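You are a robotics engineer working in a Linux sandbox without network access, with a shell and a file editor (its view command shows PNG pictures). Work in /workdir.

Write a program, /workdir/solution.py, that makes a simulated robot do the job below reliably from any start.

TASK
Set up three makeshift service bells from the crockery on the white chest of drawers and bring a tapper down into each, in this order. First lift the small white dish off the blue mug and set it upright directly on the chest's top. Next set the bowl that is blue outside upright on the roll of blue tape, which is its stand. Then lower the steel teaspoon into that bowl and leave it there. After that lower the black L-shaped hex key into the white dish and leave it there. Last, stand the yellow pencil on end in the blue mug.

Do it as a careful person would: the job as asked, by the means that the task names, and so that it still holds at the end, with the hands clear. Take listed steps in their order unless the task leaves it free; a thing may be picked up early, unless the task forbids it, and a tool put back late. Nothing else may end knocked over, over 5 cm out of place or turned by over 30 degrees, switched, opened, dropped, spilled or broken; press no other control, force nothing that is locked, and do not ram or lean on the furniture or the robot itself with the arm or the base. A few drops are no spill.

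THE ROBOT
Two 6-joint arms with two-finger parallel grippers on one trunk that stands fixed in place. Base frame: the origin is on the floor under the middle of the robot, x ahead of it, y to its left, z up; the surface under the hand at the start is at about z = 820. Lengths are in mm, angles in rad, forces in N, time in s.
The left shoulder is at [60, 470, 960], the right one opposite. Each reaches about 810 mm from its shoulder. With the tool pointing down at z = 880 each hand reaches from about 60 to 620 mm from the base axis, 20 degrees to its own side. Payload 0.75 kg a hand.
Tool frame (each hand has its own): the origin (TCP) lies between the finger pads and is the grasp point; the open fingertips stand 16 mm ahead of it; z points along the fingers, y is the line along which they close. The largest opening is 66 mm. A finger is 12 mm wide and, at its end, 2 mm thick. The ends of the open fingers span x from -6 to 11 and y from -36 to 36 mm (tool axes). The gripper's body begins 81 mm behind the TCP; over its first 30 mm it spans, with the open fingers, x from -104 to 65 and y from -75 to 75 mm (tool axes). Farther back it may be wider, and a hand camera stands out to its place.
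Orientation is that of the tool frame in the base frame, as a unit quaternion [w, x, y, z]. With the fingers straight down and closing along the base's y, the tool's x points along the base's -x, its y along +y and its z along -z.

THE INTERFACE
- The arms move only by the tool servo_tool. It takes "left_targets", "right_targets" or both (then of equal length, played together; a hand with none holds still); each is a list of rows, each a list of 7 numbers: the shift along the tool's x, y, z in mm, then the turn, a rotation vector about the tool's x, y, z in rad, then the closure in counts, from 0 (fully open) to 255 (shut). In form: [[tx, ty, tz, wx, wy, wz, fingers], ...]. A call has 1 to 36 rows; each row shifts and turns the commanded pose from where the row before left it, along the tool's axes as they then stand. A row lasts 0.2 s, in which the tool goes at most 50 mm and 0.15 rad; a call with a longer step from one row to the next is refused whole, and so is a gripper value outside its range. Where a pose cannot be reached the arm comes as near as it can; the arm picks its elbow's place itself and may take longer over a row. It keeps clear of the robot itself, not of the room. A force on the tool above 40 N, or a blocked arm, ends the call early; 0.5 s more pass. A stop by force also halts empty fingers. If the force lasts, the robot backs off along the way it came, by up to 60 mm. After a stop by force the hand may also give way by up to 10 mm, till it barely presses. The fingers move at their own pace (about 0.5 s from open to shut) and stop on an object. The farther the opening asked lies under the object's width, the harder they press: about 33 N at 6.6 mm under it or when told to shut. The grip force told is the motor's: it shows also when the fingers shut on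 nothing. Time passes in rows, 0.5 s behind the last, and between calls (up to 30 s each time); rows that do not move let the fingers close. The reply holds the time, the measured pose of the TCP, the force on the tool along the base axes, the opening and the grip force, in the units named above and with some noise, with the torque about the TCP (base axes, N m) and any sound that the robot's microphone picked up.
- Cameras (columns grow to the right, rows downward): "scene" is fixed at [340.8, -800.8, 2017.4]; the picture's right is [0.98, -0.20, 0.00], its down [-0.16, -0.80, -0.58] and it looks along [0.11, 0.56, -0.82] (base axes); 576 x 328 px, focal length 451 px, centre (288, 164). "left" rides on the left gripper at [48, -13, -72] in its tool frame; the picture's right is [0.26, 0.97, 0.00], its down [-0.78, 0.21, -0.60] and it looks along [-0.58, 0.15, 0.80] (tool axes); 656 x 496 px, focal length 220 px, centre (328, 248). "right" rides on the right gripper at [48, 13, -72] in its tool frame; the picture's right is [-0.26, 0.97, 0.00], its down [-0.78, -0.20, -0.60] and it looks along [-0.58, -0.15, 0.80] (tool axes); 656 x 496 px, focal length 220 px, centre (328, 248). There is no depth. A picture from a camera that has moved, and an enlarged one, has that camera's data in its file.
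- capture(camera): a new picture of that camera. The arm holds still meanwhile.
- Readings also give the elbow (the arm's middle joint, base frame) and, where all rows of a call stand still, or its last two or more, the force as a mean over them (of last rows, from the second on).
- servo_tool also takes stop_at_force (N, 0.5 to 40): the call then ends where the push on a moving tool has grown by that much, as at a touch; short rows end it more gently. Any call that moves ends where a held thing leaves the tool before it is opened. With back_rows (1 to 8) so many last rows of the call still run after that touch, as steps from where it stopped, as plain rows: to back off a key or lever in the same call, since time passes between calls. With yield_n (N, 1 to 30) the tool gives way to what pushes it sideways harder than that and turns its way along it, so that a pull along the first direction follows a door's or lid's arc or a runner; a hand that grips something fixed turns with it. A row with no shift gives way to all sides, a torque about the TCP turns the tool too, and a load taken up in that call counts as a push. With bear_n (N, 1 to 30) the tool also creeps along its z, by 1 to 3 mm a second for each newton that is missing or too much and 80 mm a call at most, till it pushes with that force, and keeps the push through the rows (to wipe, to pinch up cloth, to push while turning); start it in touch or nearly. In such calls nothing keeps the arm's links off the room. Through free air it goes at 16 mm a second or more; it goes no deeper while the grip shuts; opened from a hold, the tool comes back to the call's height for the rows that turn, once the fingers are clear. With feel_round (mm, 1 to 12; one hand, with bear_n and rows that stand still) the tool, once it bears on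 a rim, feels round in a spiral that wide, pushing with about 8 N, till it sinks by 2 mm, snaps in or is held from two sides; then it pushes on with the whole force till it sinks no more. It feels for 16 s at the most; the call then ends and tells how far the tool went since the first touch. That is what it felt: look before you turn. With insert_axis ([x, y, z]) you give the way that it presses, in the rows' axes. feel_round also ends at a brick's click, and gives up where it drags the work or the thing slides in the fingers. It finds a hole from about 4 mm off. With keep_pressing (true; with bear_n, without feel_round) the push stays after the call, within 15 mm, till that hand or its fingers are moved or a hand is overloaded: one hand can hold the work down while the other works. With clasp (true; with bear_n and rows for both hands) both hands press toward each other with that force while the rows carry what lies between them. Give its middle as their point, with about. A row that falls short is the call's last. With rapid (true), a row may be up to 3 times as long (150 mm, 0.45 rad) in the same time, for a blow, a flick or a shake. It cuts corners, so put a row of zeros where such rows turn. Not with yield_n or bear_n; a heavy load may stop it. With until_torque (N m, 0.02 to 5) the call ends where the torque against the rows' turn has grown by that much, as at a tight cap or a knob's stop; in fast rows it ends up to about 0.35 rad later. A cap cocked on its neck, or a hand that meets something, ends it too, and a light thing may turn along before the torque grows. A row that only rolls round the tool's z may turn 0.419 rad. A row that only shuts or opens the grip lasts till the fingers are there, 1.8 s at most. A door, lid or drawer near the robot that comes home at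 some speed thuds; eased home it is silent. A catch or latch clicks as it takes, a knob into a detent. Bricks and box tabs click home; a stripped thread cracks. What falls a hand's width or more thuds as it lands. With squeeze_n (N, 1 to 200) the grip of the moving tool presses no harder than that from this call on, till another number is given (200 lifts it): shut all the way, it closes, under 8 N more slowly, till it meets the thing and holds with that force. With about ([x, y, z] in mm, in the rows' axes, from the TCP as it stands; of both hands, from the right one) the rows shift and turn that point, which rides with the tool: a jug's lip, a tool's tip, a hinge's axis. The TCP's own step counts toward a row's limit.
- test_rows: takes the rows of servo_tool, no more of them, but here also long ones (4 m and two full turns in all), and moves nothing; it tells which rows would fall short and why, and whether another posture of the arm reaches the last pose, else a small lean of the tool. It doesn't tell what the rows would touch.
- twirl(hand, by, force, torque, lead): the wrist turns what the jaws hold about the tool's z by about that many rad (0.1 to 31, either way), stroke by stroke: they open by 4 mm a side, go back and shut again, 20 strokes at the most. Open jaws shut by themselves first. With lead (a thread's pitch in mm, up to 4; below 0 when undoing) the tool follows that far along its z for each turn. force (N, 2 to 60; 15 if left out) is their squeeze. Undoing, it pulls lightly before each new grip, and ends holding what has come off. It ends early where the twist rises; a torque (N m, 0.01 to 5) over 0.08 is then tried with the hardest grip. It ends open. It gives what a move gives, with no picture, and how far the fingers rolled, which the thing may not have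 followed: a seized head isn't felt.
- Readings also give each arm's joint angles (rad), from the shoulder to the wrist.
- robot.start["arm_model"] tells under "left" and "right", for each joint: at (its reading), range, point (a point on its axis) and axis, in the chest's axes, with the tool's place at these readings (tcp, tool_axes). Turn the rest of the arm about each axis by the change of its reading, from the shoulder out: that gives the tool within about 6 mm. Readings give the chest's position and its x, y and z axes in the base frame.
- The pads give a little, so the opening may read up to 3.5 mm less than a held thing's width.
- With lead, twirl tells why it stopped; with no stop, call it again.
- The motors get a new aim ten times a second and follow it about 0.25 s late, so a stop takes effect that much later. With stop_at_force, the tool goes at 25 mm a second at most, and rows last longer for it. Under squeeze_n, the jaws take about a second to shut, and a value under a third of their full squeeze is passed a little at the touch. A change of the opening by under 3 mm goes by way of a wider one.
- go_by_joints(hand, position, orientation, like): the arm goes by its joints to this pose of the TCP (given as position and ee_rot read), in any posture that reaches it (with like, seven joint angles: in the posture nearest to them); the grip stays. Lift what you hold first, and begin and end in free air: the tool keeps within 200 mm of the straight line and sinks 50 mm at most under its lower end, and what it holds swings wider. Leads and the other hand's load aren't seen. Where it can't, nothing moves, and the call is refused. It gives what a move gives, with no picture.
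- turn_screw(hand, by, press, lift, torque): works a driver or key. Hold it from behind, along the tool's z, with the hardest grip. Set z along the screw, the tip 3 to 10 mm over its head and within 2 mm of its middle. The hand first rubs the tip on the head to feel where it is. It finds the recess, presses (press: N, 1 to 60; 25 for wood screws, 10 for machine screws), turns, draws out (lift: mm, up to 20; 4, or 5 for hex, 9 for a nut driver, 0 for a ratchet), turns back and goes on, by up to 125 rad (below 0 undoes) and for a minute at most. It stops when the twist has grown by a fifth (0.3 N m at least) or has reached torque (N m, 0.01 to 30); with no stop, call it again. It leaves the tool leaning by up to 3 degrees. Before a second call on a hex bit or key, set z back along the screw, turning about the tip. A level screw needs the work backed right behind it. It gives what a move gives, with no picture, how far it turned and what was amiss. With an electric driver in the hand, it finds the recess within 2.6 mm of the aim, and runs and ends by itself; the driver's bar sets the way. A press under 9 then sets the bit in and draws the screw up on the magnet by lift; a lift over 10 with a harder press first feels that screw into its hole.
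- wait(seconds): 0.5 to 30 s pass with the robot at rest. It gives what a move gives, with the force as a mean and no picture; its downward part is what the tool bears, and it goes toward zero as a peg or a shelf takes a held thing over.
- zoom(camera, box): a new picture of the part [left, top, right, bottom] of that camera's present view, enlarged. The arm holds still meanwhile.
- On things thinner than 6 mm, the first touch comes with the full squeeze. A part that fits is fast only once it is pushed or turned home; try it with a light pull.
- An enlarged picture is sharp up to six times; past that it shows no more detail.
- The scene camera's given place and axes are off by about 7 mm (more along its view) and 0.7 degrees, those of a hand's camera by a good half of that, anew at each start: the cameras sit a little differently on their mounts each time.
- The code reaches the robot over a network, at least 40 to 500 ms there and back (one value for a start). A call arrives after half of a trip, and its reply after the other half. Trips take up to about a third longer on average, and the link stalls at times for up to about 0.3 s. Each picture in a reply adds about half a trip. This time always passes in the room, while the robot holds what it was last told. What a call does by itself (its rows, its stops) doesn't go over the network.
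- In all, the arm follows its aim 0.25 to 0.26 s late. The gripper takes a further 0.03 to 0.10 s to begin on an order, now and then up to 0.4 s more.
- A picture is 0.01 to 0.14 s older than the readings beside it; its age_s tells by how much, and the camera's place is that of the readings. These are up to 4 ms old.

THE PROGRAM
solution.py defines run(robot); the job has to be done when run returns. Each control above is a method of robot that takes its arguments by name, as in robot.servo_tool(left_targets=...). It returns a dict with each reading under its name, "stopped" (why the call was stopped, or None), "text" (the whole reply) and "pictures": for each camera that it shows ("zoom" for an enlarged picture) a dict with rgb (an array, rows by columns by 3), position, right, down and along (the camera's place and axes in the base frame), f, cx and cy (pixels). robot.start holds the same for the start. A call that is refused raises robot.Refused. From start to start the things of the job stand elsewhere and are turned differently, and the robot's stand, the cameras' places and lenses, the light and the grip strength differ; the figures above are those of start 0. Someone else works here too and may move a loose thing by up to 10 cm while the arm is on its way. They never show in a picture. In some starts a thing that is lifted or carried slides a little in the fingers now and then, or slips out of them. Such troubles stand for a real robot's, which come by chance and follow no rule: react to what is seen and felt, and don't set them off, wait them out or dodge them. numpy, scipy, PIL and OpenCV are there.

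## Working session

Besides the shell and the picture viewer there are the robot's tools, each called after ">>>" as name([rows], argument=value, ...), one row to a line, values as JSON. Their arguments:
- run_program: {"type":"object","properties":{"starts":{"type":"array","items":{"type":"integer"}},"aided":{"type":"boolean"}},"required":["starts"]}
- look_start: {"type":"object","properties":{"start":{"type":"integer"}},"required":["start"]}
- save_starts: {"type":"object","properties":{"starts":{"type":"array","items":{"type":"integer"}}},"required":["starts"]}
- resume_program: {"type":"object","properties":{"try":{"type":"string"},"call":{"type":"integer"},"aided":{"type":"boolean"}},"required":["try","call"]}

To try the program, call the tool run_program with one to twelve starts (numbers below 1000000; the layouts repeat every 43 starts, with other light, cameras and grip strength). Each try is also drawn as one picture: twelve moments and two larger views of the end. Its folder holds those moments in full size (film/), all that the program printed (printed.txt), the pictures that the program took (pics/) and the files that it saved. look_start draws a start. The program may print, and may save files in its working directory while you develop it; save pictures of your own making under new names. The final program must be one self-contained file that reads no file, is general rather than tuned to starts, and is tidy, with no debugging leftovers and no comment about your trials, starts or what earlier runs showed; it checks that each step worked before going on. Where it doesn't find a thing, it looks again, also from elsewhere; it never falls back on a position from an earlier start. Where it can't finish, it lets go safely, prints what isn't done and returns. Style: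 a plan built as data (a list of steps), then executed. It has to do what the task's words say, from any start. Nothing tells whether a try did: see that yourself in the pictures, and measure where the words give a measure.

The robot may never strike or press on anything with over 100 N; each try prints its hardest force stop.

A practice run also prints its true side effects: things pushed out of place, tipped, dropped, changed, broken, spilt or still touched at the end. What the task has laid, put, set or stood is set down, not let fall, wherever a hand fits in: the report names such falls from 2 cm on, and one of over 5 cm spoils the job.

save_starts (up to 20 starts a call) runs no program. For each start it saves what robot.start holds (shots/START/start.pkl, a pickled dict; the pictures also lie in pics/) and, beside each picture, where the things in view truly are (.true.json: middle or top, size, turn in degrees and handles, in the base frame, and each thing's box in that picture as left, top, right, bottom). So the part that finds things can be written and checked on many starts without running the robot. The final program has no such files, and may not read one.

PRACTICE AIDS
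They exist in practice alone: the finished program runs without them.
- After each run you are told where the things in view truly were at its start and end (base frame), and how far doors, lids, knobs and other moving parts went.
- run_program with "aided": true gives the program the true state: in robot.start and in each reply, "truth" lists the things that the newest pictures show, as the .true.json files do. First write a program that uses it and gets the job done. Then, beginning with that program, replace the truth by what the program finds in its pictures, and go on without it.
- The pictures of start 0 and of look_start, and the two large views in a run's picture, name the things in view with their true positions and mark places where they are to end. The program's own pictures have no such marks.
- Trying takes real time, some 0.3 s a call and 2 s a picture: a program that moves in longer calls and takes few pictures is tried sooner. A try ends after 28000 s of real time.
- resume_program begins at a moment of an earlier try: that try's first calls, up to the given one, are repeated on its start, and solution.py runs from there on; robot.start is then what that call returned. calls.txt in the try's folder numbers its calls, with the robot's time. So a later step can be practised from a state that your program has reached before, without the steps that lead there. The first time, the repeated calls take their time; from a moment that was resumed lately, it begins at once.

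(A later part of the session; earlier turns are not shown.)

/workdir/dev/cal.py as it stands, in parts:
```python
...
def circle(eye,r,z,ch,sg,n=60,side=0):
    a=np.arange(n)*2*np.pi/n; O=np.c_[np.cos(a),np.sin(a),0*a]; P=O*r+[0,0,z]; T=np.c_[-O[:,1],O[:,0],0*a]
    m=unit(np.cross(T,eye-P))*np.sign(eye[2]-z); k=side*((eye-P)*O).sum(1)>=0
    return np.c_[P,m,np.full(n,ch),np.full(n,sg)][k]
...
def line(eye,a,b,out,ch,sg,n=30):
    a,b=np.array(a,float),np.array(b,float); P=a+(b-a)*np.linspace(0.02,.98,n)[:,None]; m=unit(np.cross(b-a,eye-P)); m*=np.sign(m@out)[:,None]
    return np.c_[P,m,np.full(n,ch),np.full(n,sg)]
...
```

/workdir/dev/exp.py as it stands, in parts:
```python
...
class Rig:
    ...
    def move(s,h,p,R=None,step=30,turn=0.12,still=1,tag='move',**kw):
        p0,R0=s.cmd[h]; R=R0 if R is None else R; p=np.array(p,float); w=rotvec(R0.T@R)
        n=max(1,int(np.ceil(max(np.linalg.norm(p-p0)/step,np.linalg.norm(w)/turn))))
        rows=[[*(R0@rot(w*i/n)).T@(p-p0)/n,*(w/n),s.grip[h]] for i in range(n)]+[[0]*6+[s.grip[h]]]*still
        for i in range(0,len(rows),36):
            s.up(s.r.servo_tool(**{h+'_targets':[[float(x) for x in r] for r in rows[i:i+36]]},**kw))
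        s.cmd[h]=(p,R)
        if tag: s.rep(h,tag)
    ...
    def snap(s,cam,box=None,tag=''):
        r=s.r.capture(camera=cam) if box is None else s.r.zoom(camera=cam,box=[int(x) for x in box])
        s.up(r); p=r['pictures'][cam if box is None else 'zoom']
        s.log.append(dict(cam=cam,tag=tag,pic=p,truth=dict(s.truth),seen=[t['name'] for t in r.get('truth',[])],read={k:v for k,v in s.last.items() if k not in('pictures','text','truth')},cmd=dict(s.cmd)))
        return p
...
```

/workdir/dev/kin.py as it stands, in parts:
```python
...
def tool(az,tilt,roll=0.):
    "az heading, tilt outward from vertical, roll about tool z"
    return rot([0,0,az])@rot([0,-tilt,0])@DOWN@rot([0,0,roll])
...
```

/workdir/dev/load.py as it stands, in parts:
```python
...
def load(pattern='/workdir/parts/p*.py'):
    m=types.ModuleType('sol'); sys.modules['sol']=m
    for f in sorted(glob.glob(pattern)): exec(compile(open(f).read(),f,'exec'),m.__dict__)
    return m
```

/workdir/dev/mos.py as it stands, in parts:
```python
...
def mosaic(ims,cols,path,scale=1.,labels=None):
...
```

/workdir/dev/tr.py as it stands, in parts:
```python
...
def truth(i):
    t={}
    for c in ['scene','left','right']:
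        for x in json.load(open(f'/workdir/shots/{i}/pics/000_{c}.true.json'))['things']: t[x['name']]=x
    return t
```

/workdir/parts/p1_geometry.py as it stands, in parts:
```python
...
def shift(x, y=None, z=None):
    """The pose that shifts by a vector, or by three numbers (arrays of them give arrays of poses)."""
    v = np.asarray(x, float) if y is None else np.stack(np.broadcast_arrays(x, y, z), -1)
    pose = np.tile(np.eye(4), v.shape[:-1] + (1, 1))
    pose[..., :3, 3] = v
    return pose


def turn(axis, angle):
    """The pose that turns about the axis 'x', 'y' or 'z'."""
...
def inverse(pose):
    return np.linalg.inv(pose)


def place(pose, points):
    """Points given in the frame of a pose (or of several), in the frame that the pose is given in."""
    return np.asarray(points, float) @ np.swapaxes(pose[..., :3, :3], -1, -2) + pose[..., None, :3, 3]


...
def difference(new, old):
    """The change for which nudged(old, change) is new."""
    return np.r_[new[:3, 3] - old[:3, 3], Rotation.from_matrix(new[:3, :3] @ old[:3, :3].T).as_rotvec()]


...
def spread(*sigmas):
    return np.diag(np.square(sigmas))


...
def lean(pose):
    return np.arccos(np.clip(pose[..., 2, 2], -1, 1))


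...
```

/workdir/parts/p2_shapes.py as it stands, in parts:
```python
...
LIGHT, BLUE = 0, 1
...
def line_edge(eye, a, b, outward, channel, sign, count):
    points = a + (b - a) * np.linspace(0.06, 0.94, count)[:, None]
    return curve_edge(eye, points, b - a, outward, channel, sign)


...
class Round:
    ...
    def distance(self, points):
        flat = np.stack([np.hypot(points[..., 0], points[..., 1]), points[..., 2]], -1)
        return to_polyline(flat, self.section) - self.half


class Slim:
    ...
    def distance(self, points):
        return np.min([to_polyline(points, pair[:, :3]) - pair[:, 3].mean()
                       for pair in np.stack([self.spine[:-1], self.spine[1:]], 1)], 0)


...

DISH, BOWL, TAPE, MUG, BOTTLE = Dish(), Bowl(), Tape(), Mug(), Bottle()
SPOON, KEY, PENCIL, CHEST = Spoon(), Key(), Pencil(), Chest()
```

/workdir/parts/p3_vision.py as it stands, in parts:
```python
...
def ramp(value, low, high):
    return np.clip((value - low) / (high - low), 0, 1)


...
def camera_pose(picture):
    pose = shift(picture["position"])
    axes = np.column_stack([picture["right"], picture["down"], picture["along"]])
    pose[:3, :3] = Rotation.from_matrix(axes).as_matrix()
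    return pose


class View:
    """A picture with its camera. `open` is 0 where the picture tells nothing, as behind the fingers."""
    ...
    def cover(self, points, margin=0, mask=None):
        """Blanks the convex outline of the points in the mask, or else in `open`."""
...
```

```bash
cd /workdir; cat dev/cal.py; cat shots/0/pics/000_scene.true.json | python3 -c "
import json,sys
d=json.load(sys.stdin)
for t in d['things']: print(t)
"; ls runs/005_start0 runs/005_start0/pics; cat runs/005_start0/printed.txt | cut -c1-200
```

```text
import numpy as np, cv2, pickle
from kin import *
np.set_printoptions(precision=1,suppress=True,linewidth=170)
class View:
    def __init__(s,pic):
        s.rgb=pic['rgb']; s.p=np.array(pic['position'],float)
        C=np.column_stack([pic['right'],pic['down'],pic['along']]); u,_,vt=np.linalg.svd(C); s.R=u@vt
        s.f=pic['f']; s.c=np.array([pic['cx'],pic['cy']])-0.5
        L=np.log(cv2.GaussianBlur(s.rgb.astype(np.float32),(0,0),0.8)+20)
        s.ch=[L@np.float32([.5,.4,.1]),L[...,2]-L[...,0]]
        s.dark=cv2.dilate(cv2.morphologyEx((s.rgb.max(2)<75).astype(np.uint8),cv2.MORPH_OPEN,np.ones((13,13))),np.ones((7,7)))
    def px(s,P):
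        q=(P-s.p)@s.R; return s.c+s.f*q[...,:2]/np.maximum(q[...,2:],1)
    def ray(s,uv): return np.concatenate([(np.asarray(uv,float)-s.c)/s.f,np.ones(np.shape(uv)[:-1]+(1,))],-1)@s.R.T
    def on(s,uv,z):
        d=s.ray(uv); return s.p+d*((z-s.p[2])/d[...,2:])
def samp(im,uv):
    sh=uv.shape[:-1]; m=uv.reshape(-1,sh[-1],2).astype(np.float32)
    return cv2.remap(im,m,None,cv2.INTER_LINEAR,borderMode=cv2.BORDER_REPLICATE).reshape(sh)
def circle(eye,r,z,ch,sg,n=60,side=0):
    a=np.arange(n)*2*np.pi/n; O=np.c_[np.cos(a),np.sin(a),0*a]; P=O*r+[0,0,z]; T=np.c_[-O[:,1],O[:,0],0*a]
    m=unit(np.cross(T,eye-P))*np.sign(eye[2]-z); k=side*((eye-P)*O).sum(1)>=0
    return np.c_[P,m,np.full(n,ch),np.full(n,sg)][k]
def flank(eye,prof,ch,sg,n=12):
    prof=np.array(prof,float); z=np.linspace(prof[0,1],prof[-1,1],n+2)[1:-1]; r=np.interp(z,prof[:,1],prof[:,0]); s=(np.interp(z+1,prof[:,1],prof[:,0])-np.interp(z-1,prof[:,1],prof[:,0]))/2
    c=(r+s*(eye[2]-z))/np.hypot(*eye[:2]); k=abs(c)<1; out=[]
    for sd in(1,-1):
        a=np.arctan2(eye[1],eye[0])+sd*np.arccos(c[k]); out.append(np.c_[r[k]*np.cos(a),r[k]*np.sin(a),z[k],unit(np.c_[np.cos(a),np.sin(a),-s[k]]),np.full(k.sum(),ch),np.full(k.sum(),sg)])
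    return np.vstack(out)
def tube(eye,pts,w,ch,sg,n=20):
    a,b=np.array(pts,float); P=a+(b-a)*np.linspace(0.03,.97,n)[:,None]; m=unit(np.cross(b-a,eye-P))
    return np.vstack([np.c_[P+k*w*m,k*m,np.full(n,ch),np.full(n,sg)] for k in(1,-1)])
def line(eye,a,b,out,ch,sg,n=30):
    a,b=np.array(a,float),np.array(b,float); P=a+(b-a)*np.linspace(0.02,.98,n)[:,None]; m=unit(np.cross(b-a,eye-P)); m*=np.sign(m@out)[:,None]
    return np.c_[P,m,np.full(n,ch),np.full(n,sg)]
D=dict(tape_r=55.,tape_c=41.,tape_h=25.,bowl_r=73.5,bowl_h=67.,dish_r=49.5,dish_h=22.,mug_r=39.,mug_z=2.)
def model(n,e):
    if n=='masking tape': return np.vstack([circle(e,D['tape_r'],D['tape_h'],1,-1,side=-1),circle(e,D['tape_r'],0.3,1,-1,side=1),circle(e,D['tape_c'],D['tape_h'],1,1),flank(e,[(D['tape_r'],0),(D['tape_r'],25)],1,-1,4)])
    if n=='cereal bowl': return circle(e,D['bowl_r'],D['bowl_h'],0,-1,90)
    if n=='small dish': return circle(e,D['dish_r'],D['dish_h'],0,0,70)
    if n=='mug': return np.vstack([circle(e,D['mug_r'],D['mug_z'],1,-1,40,side=1),flank(e,[(D['mug_r'],5),(D['mug_r'],60)],1,-1,8)])
    if n=='pencil': return tube(e,[(-65,0,3.5),(60,0,3.5)],3.6,1,1,15)
    if n=='white chest top':
        c=[(-444,-219,0),(444,-219,0),(444,219,0),(-444,219,0)]
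        return np.vstack([line(e,c[i],c[(i+1)%4],np.add(c[i],c[(i+1)%4]),0,0,40 if i%2==0 else 20) for i in range(4)])
def world(truth,eye):
    out=[]
    for n,t in truth.items():
        if n not in('masking tape','cereal bowl','small dish','mug','pencil','white chest top'): continue
        R=rot([0,0,np.radians(t['yaw'])]); p=np.array(t['top']) if 'top' in t else np.array([*t['centre'][:2],t['foot_top_z'][0]])
        if n=='mug': p=p-R@[18.5,0,0]
        E=model(n,R.T@(eye-p)); E[:,:3]=E[:,:3]@R.T+p; E[:,3:6]=E[:,3:6]@R.T; out.append(E)
    return np.vstack(out)
def measure(v,E,S):
    uv=v.px(E[:,:3]); H,W=v.dark.shape; z=(E[:,:3]-v.p)@v.R[:,2]
    k=(z>20)&(uv>3).all(1)&(uv<[W-4,H-4]).all(1); k[k]=v.dark[uv[k,1].astype(int),uv[k,0].astype(int)]==0
    E=E[k]; uv=uv[k]; n=unit(E[:,3:6]@v.R[:,:2]); t=np.arange(-S-1,S+1.01,1.); q=uv[:,None]+t[None,:,None]*n[:,None]
    pr=np.where(E[:,6:7]==0,samp(v.ch[0],q),samp(v.ch[1],q)); g=(pr[:,2:]-pr[:,:-2])/2; g=np.where(E[:,7:8]==0,abs(g),g*E[:,7:8])
    g=g*(samp(v.dark.astype(np.float32),q)[:,1:-1]==0)
    return E,uv,n,g
def jac(v,E,n):
    q=(E[:,:3]-v.p)@v.R; a=v.f*np.c_[n,-(n*q[:,:2]).sum(1)/q[:,2]]/q[:,2:]; a=a@v.R.T
    return np.c_[-a,-np.cross(E[:,:3]-v.p,a)]
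def fitcam(v,truth,ranges=(30,30,16,8,4,3,2,2),sig=(10,.05),seed=0):
    rng=np.random.default_rng(seed); p0,R0=v.p.copy(),v.R.copy(); sg=np.repeat(sig,3)
    for S in ranges:
        E,uv,n,g=measure(v,world(truth,v.p),S); J=jac(v,E,n); x0=np.r_[v.p-p0,rotvec(v.R@R0.T)]
        if S>6:
            gg=np.clip(g,0,None); gg=gg/(gg+0.04); best=np.zeros(6); cov=np.linalg.inv(J.T@J/len(J)/(S/3)**2+np.diag(1/sg**2))
            for sc in(1,.6,.35,.2,.1,.05):
                sm=cv2.GaussianBlur(gg,(0,1),max(.5,S*sc/6)); h=best+rng.multivariate_normal(np.zeros(6),cov*sc*sc,3000); h[0]=best
                o=np.rint(h@J.T).astype(int)+S; s=(sm[np.arange(len(J)),np.clip(o,0,2*S)]*((o>=0)&(o<=2*S))).sum(1); best=h[s.argmax()]
            d=best
        else:
            i=np.clip(g.argmax(1),1,2*S-1); r=np.arange(len(g)); a,b,c=g[r,i-1],g[r,i],g[r,i+1]; o=i-S+np.clip(.5*(a-c)/np.minimum(a-2*b+c,-1e-6),-1,1); w0=(b>.008)*1.; d=np.zeros(6)
            for _ in range(5):
                w=w0/(1+((o-J@d)/.7)**2); d=np.linalg.solve(J.T@(J*w[:,None])+np.diag(1/sg**2),J.T@(w*o)-x0/sg**2)
        v.p=v.p+d[:3]; v.R=rot(d[3:])@v.R
    return (w>.5).mean(),len(w),np.sqrt(np.diag(np.linalg.inv(J.T@(J*w[:,None])+np.diag(1/sg**2)))),p0,R0
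def draw(v,E):
    im=v.rgb.copy()
    for u in v.px(E[(E[:,:3]-v.p)@v.R[:,2]>20,:3]):
        if abs(u).max()<3000: cv2.circle(im,(int(u[0]*16),int(u[1]*16)),14,(255,0,0),-1,cv2.LINE_AA,4)
    return im
{'name': 'small dish', 'centre': [470.0, -78.0, 926.0], 'size': [100.0, 98.0, 23.0], 'yaw': 90.0, 'tilt': 0, 'foot_top_z': [914.0, 937.0], 'box': [263, 155, 298, 185]}
{'name': 'white chest top', 'top': [511.0, 100.0, 820.0], 'size': [888.0, 438.0], 'yaw': -90.0}
{'name': 'cereal bowl', 'centre': [627.0, 67.0, 854.0], 'size': [150.0, 148.0, 68.0], 'yaw': -57.0, 'tilt': 0, 'foot_top_z': [820.0, 888.0], 'box': [297, 114, 344, 155]}
{'name': 'masking tape', 'centre': [668.0, 280.0, 832.0], 'size': [112.0, 112.0, 25.0], 'yaw': 43.0, 'tilt': 0, 'foot_top_z': [820.0, 845.0], 'box': [300, 81, 332, 109]}
{'name': 'teaspoon', 'centre': [393.0, 114.0, 827.0], 'size': [140.0, 29.0, 14.0], 'yaw': 0.0, 'tilt': 0, 'foot_top_z': [820.0, 834.0], 'handles': [[374.0, 114.0, 827.0]], 'box': [225, 138, 267, 149]}
{'name': 'hex key', 'centre': [396.0, 225.0, 822.0], 'size': [95.0, 36.0, 5.0], 'yaw': -124.0, 'tilt': 0, 'foot_top_z': [820.0, 825.0], 'handles': [[389.0, 241.0, 822.0]], 'box': [233, 115, 242, 131]}
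{'name': 'pencil', 'centre': [408.0, 29.0, 824.0], 'size': [172.0, 8.0, 8.0], 'yaw': -170.0, 'tilt': 0, 'foot_top_z': [820.0, 828.0], 'box': [229, 160, 266, 173]}
{'name': 'mug', 'centre': [470.0, -60.0, 867.0], 'size': [116.0, 78.0, 95.0], 'yaw': 90.0, 'tilt': 0, 'foot_top_z': [820.0, 915.0], 'handles': [[470.0, -6.0, 875.0]], 'box': [267, 179, 294, 200]}
{'name': 'lid', 'centre': [470.0, 512.0, 1030.0], 'size': [32.0, 32.0, 13.0], 'yaw': -110.0, 'tilt': 0, 'foot_top_z': [1023.0, 1036.0], 'box': [242, 10, 252, 19]}
{'name': 'water bottle', 'centre': [470.0, 512.0, 926.0], 'size': [64.0, 64.0, 213.0], 'yaw': -110.0, 'tilt': 0, 'foot_top_z': [820.0, 1033.0], 'box': [240, 16, 259, 66]}
runs/005_start0:
calls.txt
film
film.png
log.pkl
pics
printed.txt
solution.py

runs/005_start0/pics:
000_left.json
000_left.png
000_right.json
000_right.png
000_scene.json
000_scene.png
004_scene.json
004_scene.png
005_zoom.json
005_zoom.png
006_zoom.json
006_zoom.png
007_zoom.json
007_zoom.png
008_zoom.json
008_zoom.png
009_zoom.json
009_zoom.png
010_zoom.json
010_zoom.png
014_right.json
014_right.png
015_zoom.json
015_zoom.png
017_right.json
017_right.png
018_zoom.json
018_zoom.png
022_right.json
022_right.png
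023_zoom.json
023_zoom.png
030_left.json
030_left.png
031_zoom.json
031_zoom.png
035_left.json
035_left.png
036_zoom.json
036_zoom.png
040_left.json
040_left.png
041_zoom.json
041_zoom.png
043_left.json
043_left.png
044_zoom.json
044_zoom.png
048_left.json
048_left.png
049_zoom.json
049_zoom.png
054_left.json
054_left.png
056_zoom.json
056_zoom.png
058_left.json
058_left.png
059_zoom.json
059_zoom.png
062_left.json
062_left.png
063_zoom.json
063_zoom.png
064_right.json
064_right.png
068_left.json
068_left.png
069_zoom.json
069_zoom.png
park      t3 p [ 130.2  219.1 1088.9] err [ 0.7 -0.4 -1.1] [ 0.5 -0.3  0.2] F [  4.7 -10.4   7.9] gap 65.7 0.0 
park      t6 p [ 130.7 -218.  1089.9] err [ 1.2  1.5 -0.1] [-0.3 -0.2 -0.5] F [ 4.3 11.9  8.8] gap 66.2 0.1 
swing     t11 p [ 327.  -254.7 1080.8] err [-3.  -4.7  0.8] [0.3 0.2 0. ] F [-10.5  -5.6  -8.3] gap 66.2 0.1 
swing     t12 p [ 381.5 -190.   982.8] err [1.5 0.  7.8] [ 0.9 -0.3 -0.2] F [2.5 0.6 6.9] gap 66.2 0.0 
swing     t15 p [ 377.5 -193.5  888.4] err [2.5 1.5 8.4] [ 0.9 -0.3 -0.2] F [1.5 3.7 7.3] gap 66.2 0.1 
swing     t18 p [ 330.3 -251.2 1070.4] err [ 0.3 -1.2 -9.6] [-0.4  1.4  0.1] F [  0.    1.2 -10.2] gap 66.2 0.0 
swing     t21 p [ 499.   -53.8 1050.7] err [-1.  -3.8  0.7] [-0.3  0.6 -0. ] F [-17.3 -17.6  -8.6] gap 66.2 0.0 
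swing     t24 p [ 333.3 -249.2 1077.9] err [ 3.3  0.8 -2.1] [0.1 0.2 0. ] F [12.   9.7  6.7] gap 66.2 0.1 
park      t26 p [ 130.2 -216.9 1089.8] err [ 0.7  2.6 -0.2] [ 0.2 -0.3 -0. ] F [ 5.2 13.3  6.4] gap 66.2 0.1 
swing     t29 p [ 394.1  221.9 1050.9] err [-5.9  1.9  0.9] [-0.1  0.1 -0.1] F [-11.1   7.9  -4.8] gap 65.7 0.1 
swing     t32 p [509.3 160.  865.1] err [-0.7  0.   5.1] [-0.4 -0.2 -0.1] F [-1.1 -0.1  4.6] gap 65.7 0.1 
swing     t34 p [419.5 200.6 986.9] err [ -0.5   0.6 -13.1] [0.7 1.6 0.2] F [ 0.6 -0.3 -9. ] gap 65.7 0.0 
swing     t37 p [563.2 287.  864.6] err [ 3.2 -3.   4.6] [-0.6 -0.3 -0.3] F [ 3.  -1.8  5.7] gap 65.7 0.0 
swing     t40 p [420.8 202.2 986.4] err [  0.8   2.2 -13.6] [0.9 1.4 0.3] F [-1.   1.3 -8.1] gap 65.7 0.0 
swing     t42 p [410.3 181.  874.8] err [0.3 1.  4.8] [-0.3 -0.4  0. ] F [-2.3  3.1  2.4] gap 65.7 0.0 
swing     t44 p [399.2  77.8 900.2] err [-0.8  2.8  0.2] [0.3 0.2 0.4] F [-8.7 11.5  0.5] gap 65.7 0.1 
swing     t47 p [416.6 198.6 985.2] err [ -3.4  -1.4 -14.8] [0.8 1.5 0. ] F [-0.7 -0.7 -8.4] gap 65.7 0.1 
swing     t48 p [439.9 199.6 906.3] err [-0.1 -0.4  6.3] [-0.5 -0.3 -0.3] F [ 1.6 -2.6  5.8] gap 65.7 0.1 
swing     t51 p [ 420.6  200.2 1036.8] err [  0.6   0.2 -13.2] [0.9 1.6 0. ] F [ 0.1 -0.6 -7.4] gap 65.7 0.0 
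swing     t54 p [ 301.7  149.  1096.1] err [ 1.7 -1.  -3.9] [1.  0.6 0.1] F [ 9.9 -9.7  4.8] gap 65.7 0.1 
swing     t56 p [ 326.3 -133.7 1002.3] err [-3.7 -3.7  2.3] [-0.2  0.1  0. ] F [-11.6 -13.7  -5.8] gap 66.2 0.0 
swing     t60 p [ 328.4 -131.4 1002.8] err [-1.6 -1.4  2.8] [0.3 0.  0.2] F [-5.7 -6.4 -1.3] gap 66.2 0.1 
grip      t63 p [ 328.7 -131.4 1002.9] err [-1.3 -1.4  2.9] [0.3 0.  0.2] F [-5.1 -6.2 -1.6] gap 0.0 25.4 
grip      t65 p [ 328.8 -131.7 1003.1] err [-1.2 -1.7  3.1] [0.1 0.1 0.2] F [ -8.  -10.4  -4. ] gap 65.9 0.1 
swing     t72 p [ 329.2 -130.9 1003.6] err [-0.8 -0.9  3.6] [ 0.4 -0.  -0.7] F [-10.2 -11.8  -6.1] gap 65.9 0.0 
```

View /workdir/start0/pics/000_scene.png

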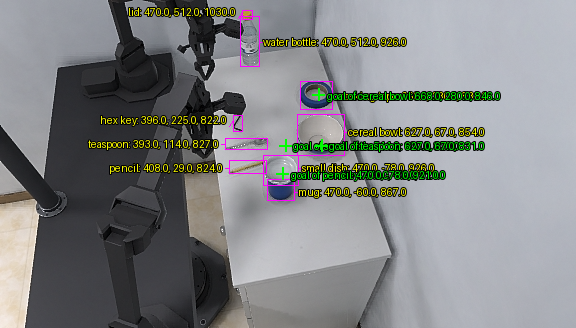

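```bash
cd /workdir; cat > /tmp/lay.py <<'E'
import sys; sys.path.insert(0,'dev'); from tr import *; from mos import *
import cv2
ims=[]
for i in range(32):
    t=truth(i); im=np.full((300,420,3),255,np.uint8)
    def px(p): return (int(210-(p[1]-100)*0.3),int(290-p[0]*0.33))
    c=t['white chest top']['top']; cv2.rectangle(im,px((c[0]-225,c[1]-450)),px((c[0]+225,c[1]+450)),(0,0,0))
    for y in(470,-470):
        cv2.circle(im,px((60,y)),4,(0,0,0),-1); cv2.ellipse(im,px((60,y)),(int(585*.3),int(585*.33)),0,0,360,(200,200,200))
    for n,r,col in(('cereal bowl',75,(0,0,255)),('masking tape',55,(0,160,255)),('small dish',50,(0,0,0)),('water bottle',32,(0,200,0))):
        if n in t: cv2.circle(im,px(t[n]['centre']),int(r*.315),col,1,cv2.LINE_AA)
    for n,col in(('teaspoon',(120,120,120)),('hex key',(0,0,0)),('pencil',(230,170,0))):
        a=np.radians(t[n]['yaw']); d=np.array([np.cos(a),np.sin(a),0])*t[n]['size'][0]/2; p=np.array(t[n]['centre']); cv2.line(im,px(p-d),px(p+d),col,2,cv2.LINE_AA); cv2.circle(im,px(p+d),3,col,-1)
    ims.append(im[20:,30:-30])
mosaic(ims,6,'out/m.png',0.9)
E
python3 /tmp/lay.py
```

```text
(no output)
```

View /workdir/out/m.png

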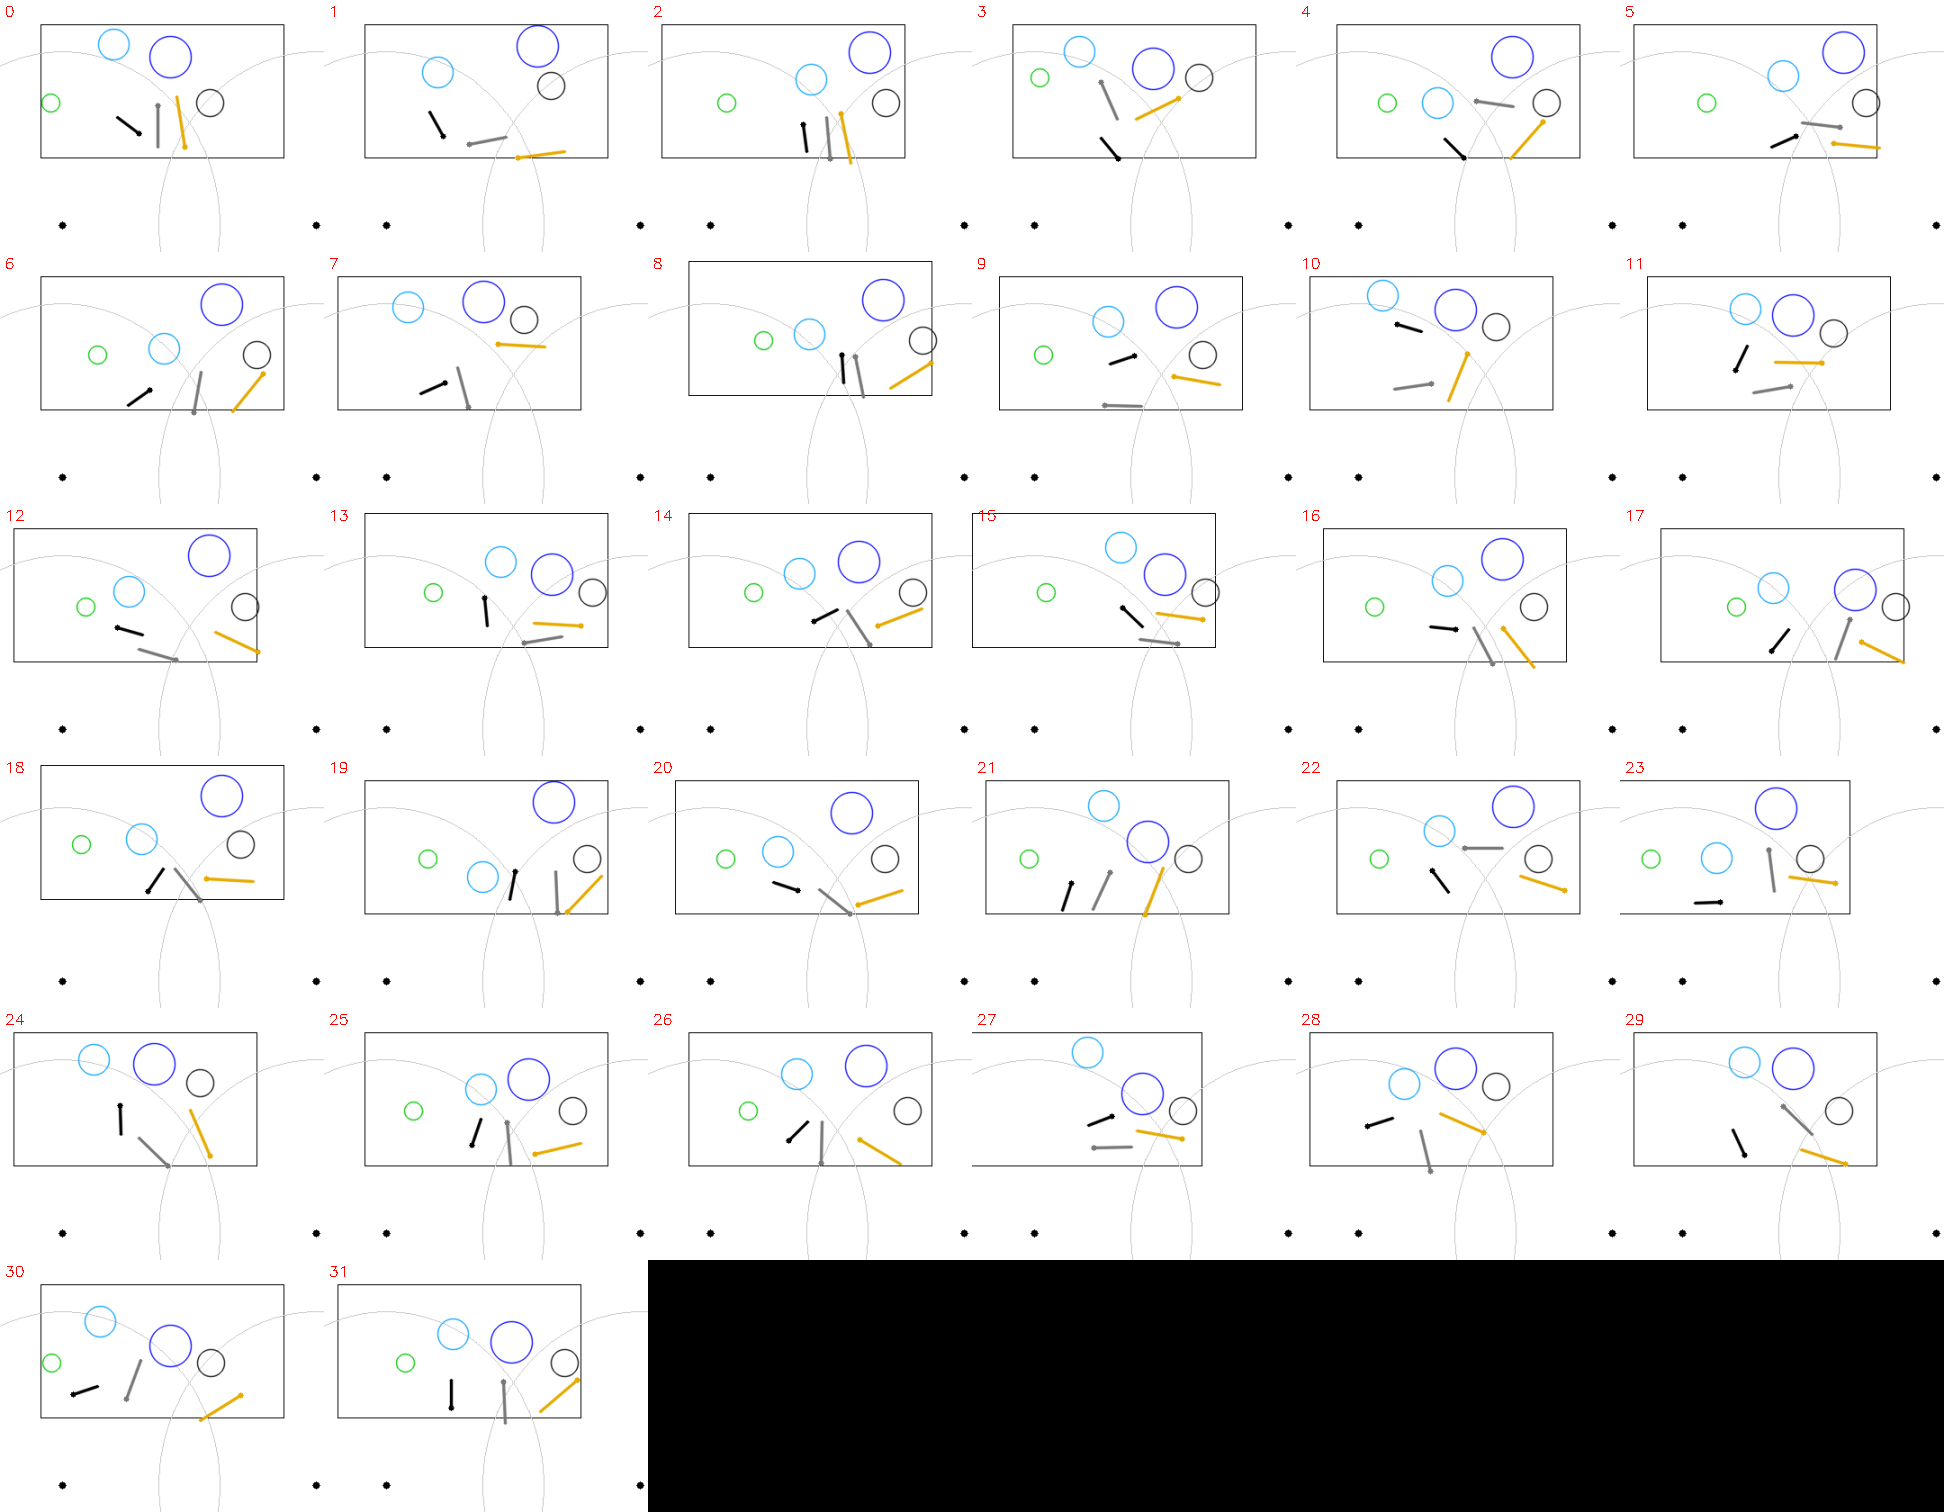

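```bash
cd /workdir; df -h . | tail -1; cat > /tmp/a.py <<'E'
import sys; sys.path.insert(0,'dev'); from kin import *; import pickle,glob
np.set_printoptions(precision=2,suppress=True,linewidth=170)
for f in ['runs/005_start0']+['runs/006_start%d'%i for i in range(1,7)]:
    L=pickle.load(open(f+'/log.pkl','rb')); last={}
    print(f)
    for l in L:
        h=l['cam']
        if h=='scene': continue
        q=np.delete(ik(h,*l['cmd'][h])[0],2); r=l['read']; qr=np.delete(ik(h,np.array(r[h+'_position']),q2R(r[h+'_ee_rot']))[0],2)
        if h in last and abs(q-last[h]).max()<1e-6: continue
        print(h[0],q,'read-cmd deg',np.degrees(qr-q)); last[h]=q
E
python3 /tmp/a.py; cat runs/005_start0/calls.txt | head -20 | cut -c1-200
```

```text
/dev/vda        252G  1.7G   80G   3% /
runs/005_start0
r [ 0.72 -0.03  1.98  0.    0.69 -0.  ] read-cmd deg [-0.36 -0.7  -0.48  0.76  0.33 -0.48]
r [ 0.72  0.12  2.16  0.    0.36 -0.01] read-cmd deg [-0.29 -0.86 -0.53  1.25  0.54 -0.99]
r [ 0.76  0.5   1.   -0.01  1.04  0.02] read-cmd deg [-0.3  -0.4   0.31  0.38  0.67 -0.32]
l [ 0.6   0.5   1.63 -0.    0.51  0.01] read-cmd deg [-0.06 -0.73  0.28  0.55  0.06 -0.56]
l [ 0.34  0.49  1.61  0.    0.64 -0.01] read-cmd deg [-0.03  0.03 -0.92  0.96  0.4  -0.86]
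l [ 0.69  0.46  1.58 -0.    1.11  0.84] read-cmd deg [-0.13 -0.76  0.26  0.01  0.01 -0.12]
l [ 0.86  0.45  1.51 -0.    0.88  0.71] read-cmd deg [-0.1  -0.3   0.38 -0.11  0.28  0.32]
l [ 0.62  0.33  1.68 -0.    0.93  0.02] read-cmd deg [-0.08 -0.75 -0.07  0.36  0.3  -0.53]
l [ 0.94 -0.38  2.07 -0.07  0.55  0.09] read-cmd deg [ 0.02  0.74 -0.4  -0.29  0.74  0.25]
r [0.9  0.26 1.42 0.   1.46 1.57] read-cmd deg [-0.07 -0.56  0.26  0.19  0.12 -0.3 ]
runs/006_start1
r [ 0.79  0.18  1.12 -0.01  1.59  0.04] read-cmd deg [ 0.17 -0.42  0.72 -0.06 -0.16  0.09]
l [ 0.87  0.17  1.1  -0.    1.62  0.02] read-cmd deg [-0.17 -0.63  0.38  0.21 -0.13 -0.27]
runs/006_start2
r [ 0.79  0.18  1.12 -0.01  1.59  0.04] read-cmd deg [-0.18 -0.71  0.74  0.48 -0.08 -0.45]
l [ 0.87  0.17  1.1  -0.    1.62  0.02] read-cmd deg [-0.1  -0.99  1.    0.31 -0.45 -0.33]
runs/006_start3
r [ 0.79  0.18  1.12 -0.01  1.59  0.04] read-cmd deg [ 0.45  0.25  0.38 -0.7   0.41  0.07]
l [ 0.87  0.17  1.1  -0.    1.62  0.02] read-cmd deg [ 0.16 -0.55  0.24 -0.15  0.07 -0.27]
runs/006_start4
r [ 0.79  0.18  1.12 -0.01  1.59  0.04] read-cmd deg [ 0.08 -0.38  0.73  0.12 -0.26 -0.34]
l [ 0.87  0.17  1.1  -0.    1.62  0.02] read-cmd deg [-0.39 -1.21  1.44  0.51 -0.86 -0.33]
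runs/006_start5
r [ 0.79  0.18  1.12 -0.01  1.59  0.04] read-cmd deg [ 0.01 -0.5   0.5   0.05 -0.27 -0.05]
l [ 0.87  0.17  1.1  -0.    1.62  0.02] read-cmd deg [ 0.09 -0.78  0.42  0.23  0.08 -0.27]
runs/006_start6
r [ 0.79  0.18  1.12 -0.01  1.59  0.04] read-cmd deg [ 0.36 -0.88  1.05 -0.26  0.07 -0.12]
l [ 0.87  0.17  1.1  -0.    1.62  0.02] read-cmd deg [ 0.01 -1.25  1.24  0.11 -0.22 -0.11]
1 3.1 s servo_tool
2 6.2 s servo_tool
3 6.4 s capture
4 6.7 s zoom
5 7.0 s zoom
6 7.3 s zoom
7 7.6 s zoom
8 7.9 s zoom
9 8.2 s zoom
10 10.6 s servo_tool
11 12.5 s servo_tool
12 12.8 s capture
13 13.1 s zoom
14 14.7 s servo_tool
15 14.9 s capture
16 15.2 s zoom
17 17.8 s servo_tool
18 20.6 s servo_tool
19 20.7 s capture
20 21.1 s zoom
```

```bash
cd /workdir; cat > parts/p4_arm.py <<'E'
# ---------------------------------------------------------------- the arms

LINKS = (305.9, 300.0, 200.0)           # shoulder to elbow, to wrist, to TCP
FINGERTIP = np.array([4.3, 0.0, 16.0])  # middle of the fingertips in the tool frame
WIDEST = 66.0
STICKING = np.array([0.12, 0.45, 0.35, 0.1, 0.1, 0.2]) * DEG    # least lead of the aim that moves each joint
PLAY = spread(*np.array([0.4, 0.6, 0.6, 2.5, 1.2, 3.0]) * DEG, 4, 4, 3)     # of the joints, and the map's offset


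class Setback(Exception):
    """Something went otherwise than planned; the step begins anew with a look at the chest."""


def finger_span(z):
    """A finger's section at the height z in the tool frame: from x, to x, and from y, to y beyond half the gap."""
    back = 15.0 - z
    return -0.5 - 0.34 * back, 9.3 + 0.2 * back, 0.09 * back, 2 + 0.42 * back


def finger_balls(gap):
    balls = []
    for z in (13.5, 8, 0, -11, -25, -42, -62):
        x0, x1, y0, y1 = finger_span(z)
        radius = max(2.0, (y1 - y0) / 2)
        balls += [(x, way * (gap + y0 + y1) / 2, z, radius)
                  for x in np.linspace(x0 + radius, x1 - radius, 3) for way in (1, -1)]
    return np.array(balls)


def body_balls(side):
    rail = [(0, y, -102, 24) for y in np.linspace(-54, 54, 5)]
    spine = [(x, 0, -105, 27) for x in np.linspace(-80, 40, 6)]
    wrist = [(0, 0, z, 44) for z in (-135, -165, -200)]
    return np.array(rail + spine + wrist + [(54, -13 * side, -86, 24)], float)


def place_balls(pose, balls):
    centres = place(pose, balls[:, :3])
    return np.concatenate([centres, np.broadcast_to(balls[:, 3:], centres.shape[:-1] + (1,))], -1)


class Fingers:
    """The edges of the open fingers that the hand's own camera sees, in the tool frame."""

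    def outline(self, eye):
        rows = []
        for way in (1, -1):
            a, b, c, d = np.array([(9.3, 33, 15.5), (-0.45, 32.55, 14.5), (-21.9, 38.2, -48.1),
                                   (18.6, 50.9, -28.7)]) * [1, way, 1]
            rows += [line_edge(eye, p, q, (p + q) / 2 - inside, LIGHT, 1, count)
                     for p, q, inside, count in ((a, b, d, 6), (b, c, d, 16), (a, d, c, 16))]
        return np.vstack(rows)

    def probes(self, eye):
        return []


class Arm:
    """One arm. Its poses are true ones on the map; `play` is what lies between them and the readings."""

    def __init__(self, robot, hand):
        self.robot, self.hand = robot, hand
        self.side = 1 if hand == "left" else -1
        self.shoulder = np.array([60.0, 470.0 * self.side, 960.0])
        self.body = body_balls(self.side)
        self.home = shift(130, 219 * self.side, 1090) @ turn("z", -1.3 * self.side) @ turn("y", np.pi - 0.1)
        self.play, self.doubt = np.zeros(9), PLAY.copy()
        self.counts = 0
        self.load = None        # the shape in the fingers and its pose in the tool frame
        self.take_reading(robot.start)
        self.aim = self.looked_from = self.angles
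        self.mount = inverse(self.chain(self.angles)[-1]) @ camera_pose(robot.start["pictures"][hand])
        self.calibrated = False

    # The linkage

    def chain(self, angles):
        """The frames of the six joints and of the tool."""
        frames = [shift(self.shoulder)]
        for axis, length, angle in zip("zyyzyz", (0, 0, *LINKS[:2], 0, 0), np.moveaxis(angles, -1, 0)):
            frames.append(frames[-1] @ shift(0, 0, length) @ turn(axis, angle))
        return frames[1:] + [frames[-1] @ shift(0, 0, LINKS[2])]

    def wrist(self, pose):
        return pose[..., :3, 3] - LINKS[2] * pose[..., :3, 2] - self.shoulder

    def solve(self, pose):
        """The joint angles for a pose (or several), with the elbow up."""
        x, y, z = np.moveaxis(self.wrist(pose), -1, 0)
        upper, fore = LINKS[:2]
        elbow = np.arccos(np.clip((x * x + y * y + z * z - upper ** 2 - fore ** 2) / (2 * upper * fore), -1, 1))
        heading = np.arctan2(y, x)
        reach = np.arctan2(np.hypot(x, y), z) - np.arctan2(fore * np.sin(elbow), upper + fore * np.cos(elbow))
        rest = turn("y", -reach - elbow) @ turn("z", -heading) @ pose
        return np.stack([heading, reach, elbow, np.arctan2(rest[..., 1, 2], rest[..., 0, 2]), lean(rest),
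                         np.arctan2(rest[..., 2, 1], -rest[..., 2, 0])], -1)

    def strain(self, pose):
        """How hard a pose is for the arm: 0 at ease, and without bounds near a limit or a straight wrist."""
        _, reach, elbow, twist, bend, roll = np.moveaxis(self.solve(pose), -1, 0)
        stretch = np.linalg.norm(self.wrist(pose), axis=-1)
        parts = np.array([ramp(stretch, 530, 592), ramp(reach, 1.25, 1.39), ramp(elbow, 2.4, 2.8),
                          ramp(abs(twist), 1.2, 2.5), ramp(-bend, -0.6, -0.22), ramp(bend, 1.95, 2.15),
                          ramp(abs(roll), 2.6, 2.95)])
        return np.where(parts.max(0) < 1, (parts ** 3).sum(0), np.inf)

    def raised(self, pose, height):
        """The pose lifted, and drawn toward the shoulder where the arm would be too short for it."""
        wrist = self.wrist(pose)
        longest = np.maximum(np.linalg.norm(wrist, axis=-1), 580)
        level = np.sqrt(np.maximum(longest ** 2 - (wrist[..., 2] + height) ** 2, 1))
        excess = np.maximum(1 - level / np.hypot(wrist[..., 0], wrist[..., 1]), 0)
        return shift(-excess * wrist[..., 0], -excess * wrist[..., 1], height) @ pose

    def links(self, pose):
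        """Balls along the forearm and the upper arm."""
        frames = self.chain(self.solve(pose))
        return np.concatenate([place_balls(frames[k], np.array([(0, 0, z, 42.0) for z in range(100, 301, 50)]))
                               for k in (1, 2)], -2)

    # Readings

    def take_reading(self, reply):
        w, x, y, z = reply[f"{self.hand}_ee_rot"]
        read = shift(reply[f"{self.hand}_position"])
        read[:3, :3] = Rotation.from_quat([x, y, z, w]).as_matrix()
        self.angles, self.gap = self.solve(read), reply[f"{self.hand}_finger_gap"]

    @property
    def pose(self):
        return shift(self.play[6:]) @ self.chain(self.angles + self.play[:6])[-1]

    def angles_for(self, pose):
        return self.solve(shift(-self.play[6:]) @ pose) - self.play[:6]

    def sensitivity(self):
        """How the tool's pose changes with the play."""
        *joints, tool = self.chain(self.angles + self.play[:6])
        axes = [frame[:3, "xyz".index(axis)] for frame, axis in zip(joints, "zyyzyz")]
        columns = [np.r_[np.cross(axis, tool[:3, 3] - frame[:3, 3]), axis] for frame, axis in zip(joints, axes)]
        return np.column_stack(columns + [np.eye(6, 3)])

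    # Moves

    def play_rows(self, rows, **options):
        for start in range(0, len(rows), 36):
            reply = self.robot.servo_tool(**{f"{self.hand}_targets": rows[start:start + 36]}, **options)
            self.take_reading(reply)
            if reply["stopped"]:
                self.aim = self.angles
                raise Setback(f"the {self.hand} arm stopped: {reply['stopped']}")

    def run_to(self, aims, pace=30.0):
        """Takes the aim through these joint angles, at most `pace` mm a row."""
        rows = []
        for aim in aims:
            line = self.chain(np.linspace(self.aim, aim, 9))[-1]
            steps = np.array([difference(b, a) for a, b in zip(line, line[1:])])
            effort = np.maximum(np.linalg.norm(steps[:, :3], axis=1) / pace,
                                np.linalg.norm(steps[:, 3:], axis=1) / (pace / 280))
            line = self.chain(np.linspace(self.aim, aim, int(8 * effort.max()) + 2))[-1]
            rows += [[*difference(inverse(a) @ b, np.eye(4)).tolist(), self.counts] for a, b in zip(line, line[1:])]
            self.aim = aim
        self.play_rows(rows + [[0] * 6 + [self.counts]])

    def travel(self, poses):
        goals = [self.angles_for(pose) for pose in poses]
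        before = goals[-2] if len(goals) > 1 else self.angles
        goals[-1] = goals[-1] + STICKING * np.sign(goals[-1] - before)
        self.run_to(goals, 22.0 if self.load else 35.0)

    def steer(self, pose):
        """A short move. Each joint's aim leads its goal by as much as the joint has been sticking."""
        goal, lead = self.angles_for(pose), self.aim - self.angles
        way = np.sign(goal - self.angles)
        far = abs(goal - self.angles) > STICKING / 5
        self.run_to([goal + np.where(far, way * np.maximum(way * lead, STICKING), lead)], 12.0)

    def miss(self, pose):
        change = difference(pose, self.pose)
        return np.linalg.norm(change[:3]) + 40 * np.linalg.norm(change[3:])

    def settle(self, pose, within=2.0, tries=5):
        for _ in range(tries):
            if self.miss(pose) > within:
                self.steer(pose)

    def open(self, gap):
        self.counts = int(np.clip(255 * (1 - gap / WIDEST), 0, 255))
        self.play_rows([[0] * 6 + [self.counts]] * 3)

    def shut(self, force):
        self.counts = 255
        self.play_rows([[0] * 6 + [255]] * 7, squeeze_n=force)

    # The hand's camera

    def view(self, top):
        picture = self.robot.capture(camera=self.hand)["pictures"][self.hand]
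        view = View(picture, self.pose @ self.mount, top)
        if not self.calibrated and self.gap > WIDEST - 2:
            seen = fit(view, Fingers(), self.pose, spread(4, 4, 4, 0.005, 0.005, 0.005), 24)
            if seen.support > 0.6:
                self.mount, self.calibrated = inverse(seen.pose) @ view.pose, True
                view.pose = self.pose @ self.mount
        for way in (1, -1):
            corners = [(x, way * (self.gap / 2 + y), z) for z in np.linspace(16, -75, 20)
                       for x in finger_span(z)[:2] for y in finger_span(z)[2:]]
            knuckle = [(26, way * (self.gap / 2 + y), z) for y in (8, 30) for z in (-45, -60)]
            view.cover(place(self.pose, corners + knuckle), 4)
        return view

    def locate(self, view, landmarks):
        """Corrects the play, and with it the view's pose, by where the landmarks' edges lie in the view."""
        self.doubt += PLAY * min(0.5, 0.01 + 0.25 * np.sum((self.angles - self.looked_from) ** 2))
        self.looked_from = self.angles
        jacobian, pivot = self.sensitivity(), shift(self.pose[:3, 3])
        doubt = jacobian @ self.doubt @ jacobian.T
        reach = int(np.clip(700 * np.sqrt(np.trace(doubt[3:, 3:])), 9, 36))
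        seen = max((fit(view, Edges(landmarks, pivot), pivot, doubt, reach, seed=seed) for seed in range(3)),
                   key=lambda sighting: sighting.support)
        if seen.support > 0.45:
            gain = self.doubt @ jacobian.T @ np.linalg.inv(doubt)
            self.play -= gain @ difference(seen.pose, pivot)
            self.doubt -= gain @ (doubt - seen.doubt) @ gain.T
            view.pose = self.pose @ self.mount
        return seen.support > 0.45


E
python3 - <<'E'
import re
s=open('/workdir/parts/p2_shapes.py').read()
s=s.replace('''DISH, BOWL, TAPE''','''class Edges:
    """Outlines given in the base frame, taken together as one shape at a pose that has no turn."""

    def __init__(self, rows, pose):
        self.rows = rows - np.r_[pose[:3, 3], np.zeros(5)]

    def outline(self, eye):
        return self.rows.copy()

    def probes(self, eye):
        return []


DISH, BOWL, TAPE''')
open('/workdir/parts/p2_shapes.py','w').write(s)
E
```

```text
(no output)
```

```bash
cd /workdir; cat > /tmp/seat.py <<'E'
import sys; sys.path.insert(0,'dev'); from load import load; load(); from sol import *
np.set_printoptions(precision=1,suppress=True,linewidth=170)
def drop(th,ves,pitch,x,y,flip=0):
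    for z in np.arange(200,-10,-.5):
        P=shift(x,y,z)@turn('y',pitch*DEG); b=place(P,th.balls[:,:3]); d=ves.distance(b)-th.balls[:,3]
        if d.min()<0: return z,th.balls[d.argmin(),0]
for p in(20,25,30,35,40,45): print('spoon',p,[(x,)+tuple(map(float,np.round(drop(SPOON,BOWL,p,x,0)))) for x in(-35,-28,-20,-12,-5,5)])
for p in(10,14,18,22,26): print('key',p,[(x,)+tuple(map(float,np.round(drop(KEY,DISH,p,x,-15)))) for x in(-26,-20,-16,-12,-8,-4)])
E
python3 /tmp/seat.py
```

```text
spoon 20 [(-35, 52.0, -39.0), (-28, 51.0, -46.0), (-20, 48.0, -59.0), (-12, 46.0, -66.0), (-5, 50.0, 60.0), (5, 84.0, 60.0)]
spoon 25 [(-35, 48.0, -39.0), (-28, 46.0, -53.0), (-20, 43.0, -59.0), (-12, 46.0, 60.0), (-5, 54.0, 60.0), (5, 84.0, 60.0)]
spoon 30 [(-35, 45.0, -46.0), (-28, 42.0, -53.0), (-20, 44.0, 60.0), (-12, 49.0, 60.0), (-5, 56.0, 60.0), (5, 79.0, 60.0)]
spoon 35 [(-35, 44.0, 60.0), (-28, 44.0, 60.0), (-20, 47.0, 60.0), (-12, 52.0, 60.0), (-5, 58.0, 60.0), (5, 76.0, 60.0)]
spoon 40 [(-35, 49.0, 60.0), (-28, 49.0, 60.0), (-20, 50.0, 60.0), (-12, 54.0, 60.0), (-5, 60.0, 60.0), (5, 73.0, 60.0)]
spoon 45 [(-35, 54.0, 60.0), (-28, 54.0, 60.0), (-20, 54.0, 60.0), (-12, 57.0, 60.0), (-5, 62.0, 60.0), (5, 72.0, 60.0)]
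key 10 [(-26, 19.0, -17.0), (-20, 18.0, -24.0), (-16, 18.0, -31.0), (-12, 16.0, -31.0), (-8, 17.0, 45.0), (-4, 28.0, 45.0)]
key 14 [(-26, 18.0, -17.0), (-20, 16.0, -24.0), (-16, 16.0, -31.0), (-12, 16.0, 45.0), (-8, 19.0, 45.0), (-4, 30.0, 45.0)]
key 18 [(-26, 18.0, 45.0), (-20, 18.0, 45.0), (-16, 18.0, 45.0), (-12, 18.0, 45.0), (-8, 21.0, 45.0), (-4, 30.0, 45.0)]
key 22 [(-26, 21.0, 45.0), (-20, 21.0, 45.0), (-16, 21.0, 45.0), (-12, 21.0, 45.0), (-8, 24.0, 45.0), (-4, 30.0, 45.0)]
key 26 [(-26, 24.0, 45.0), (-20, 24.0, 45.0), (-16, 24.0, 45.0), (-12, 24.0, 45.0), (-8, 26.0, 45.0), (-4, 30.0, 45.0)]
```

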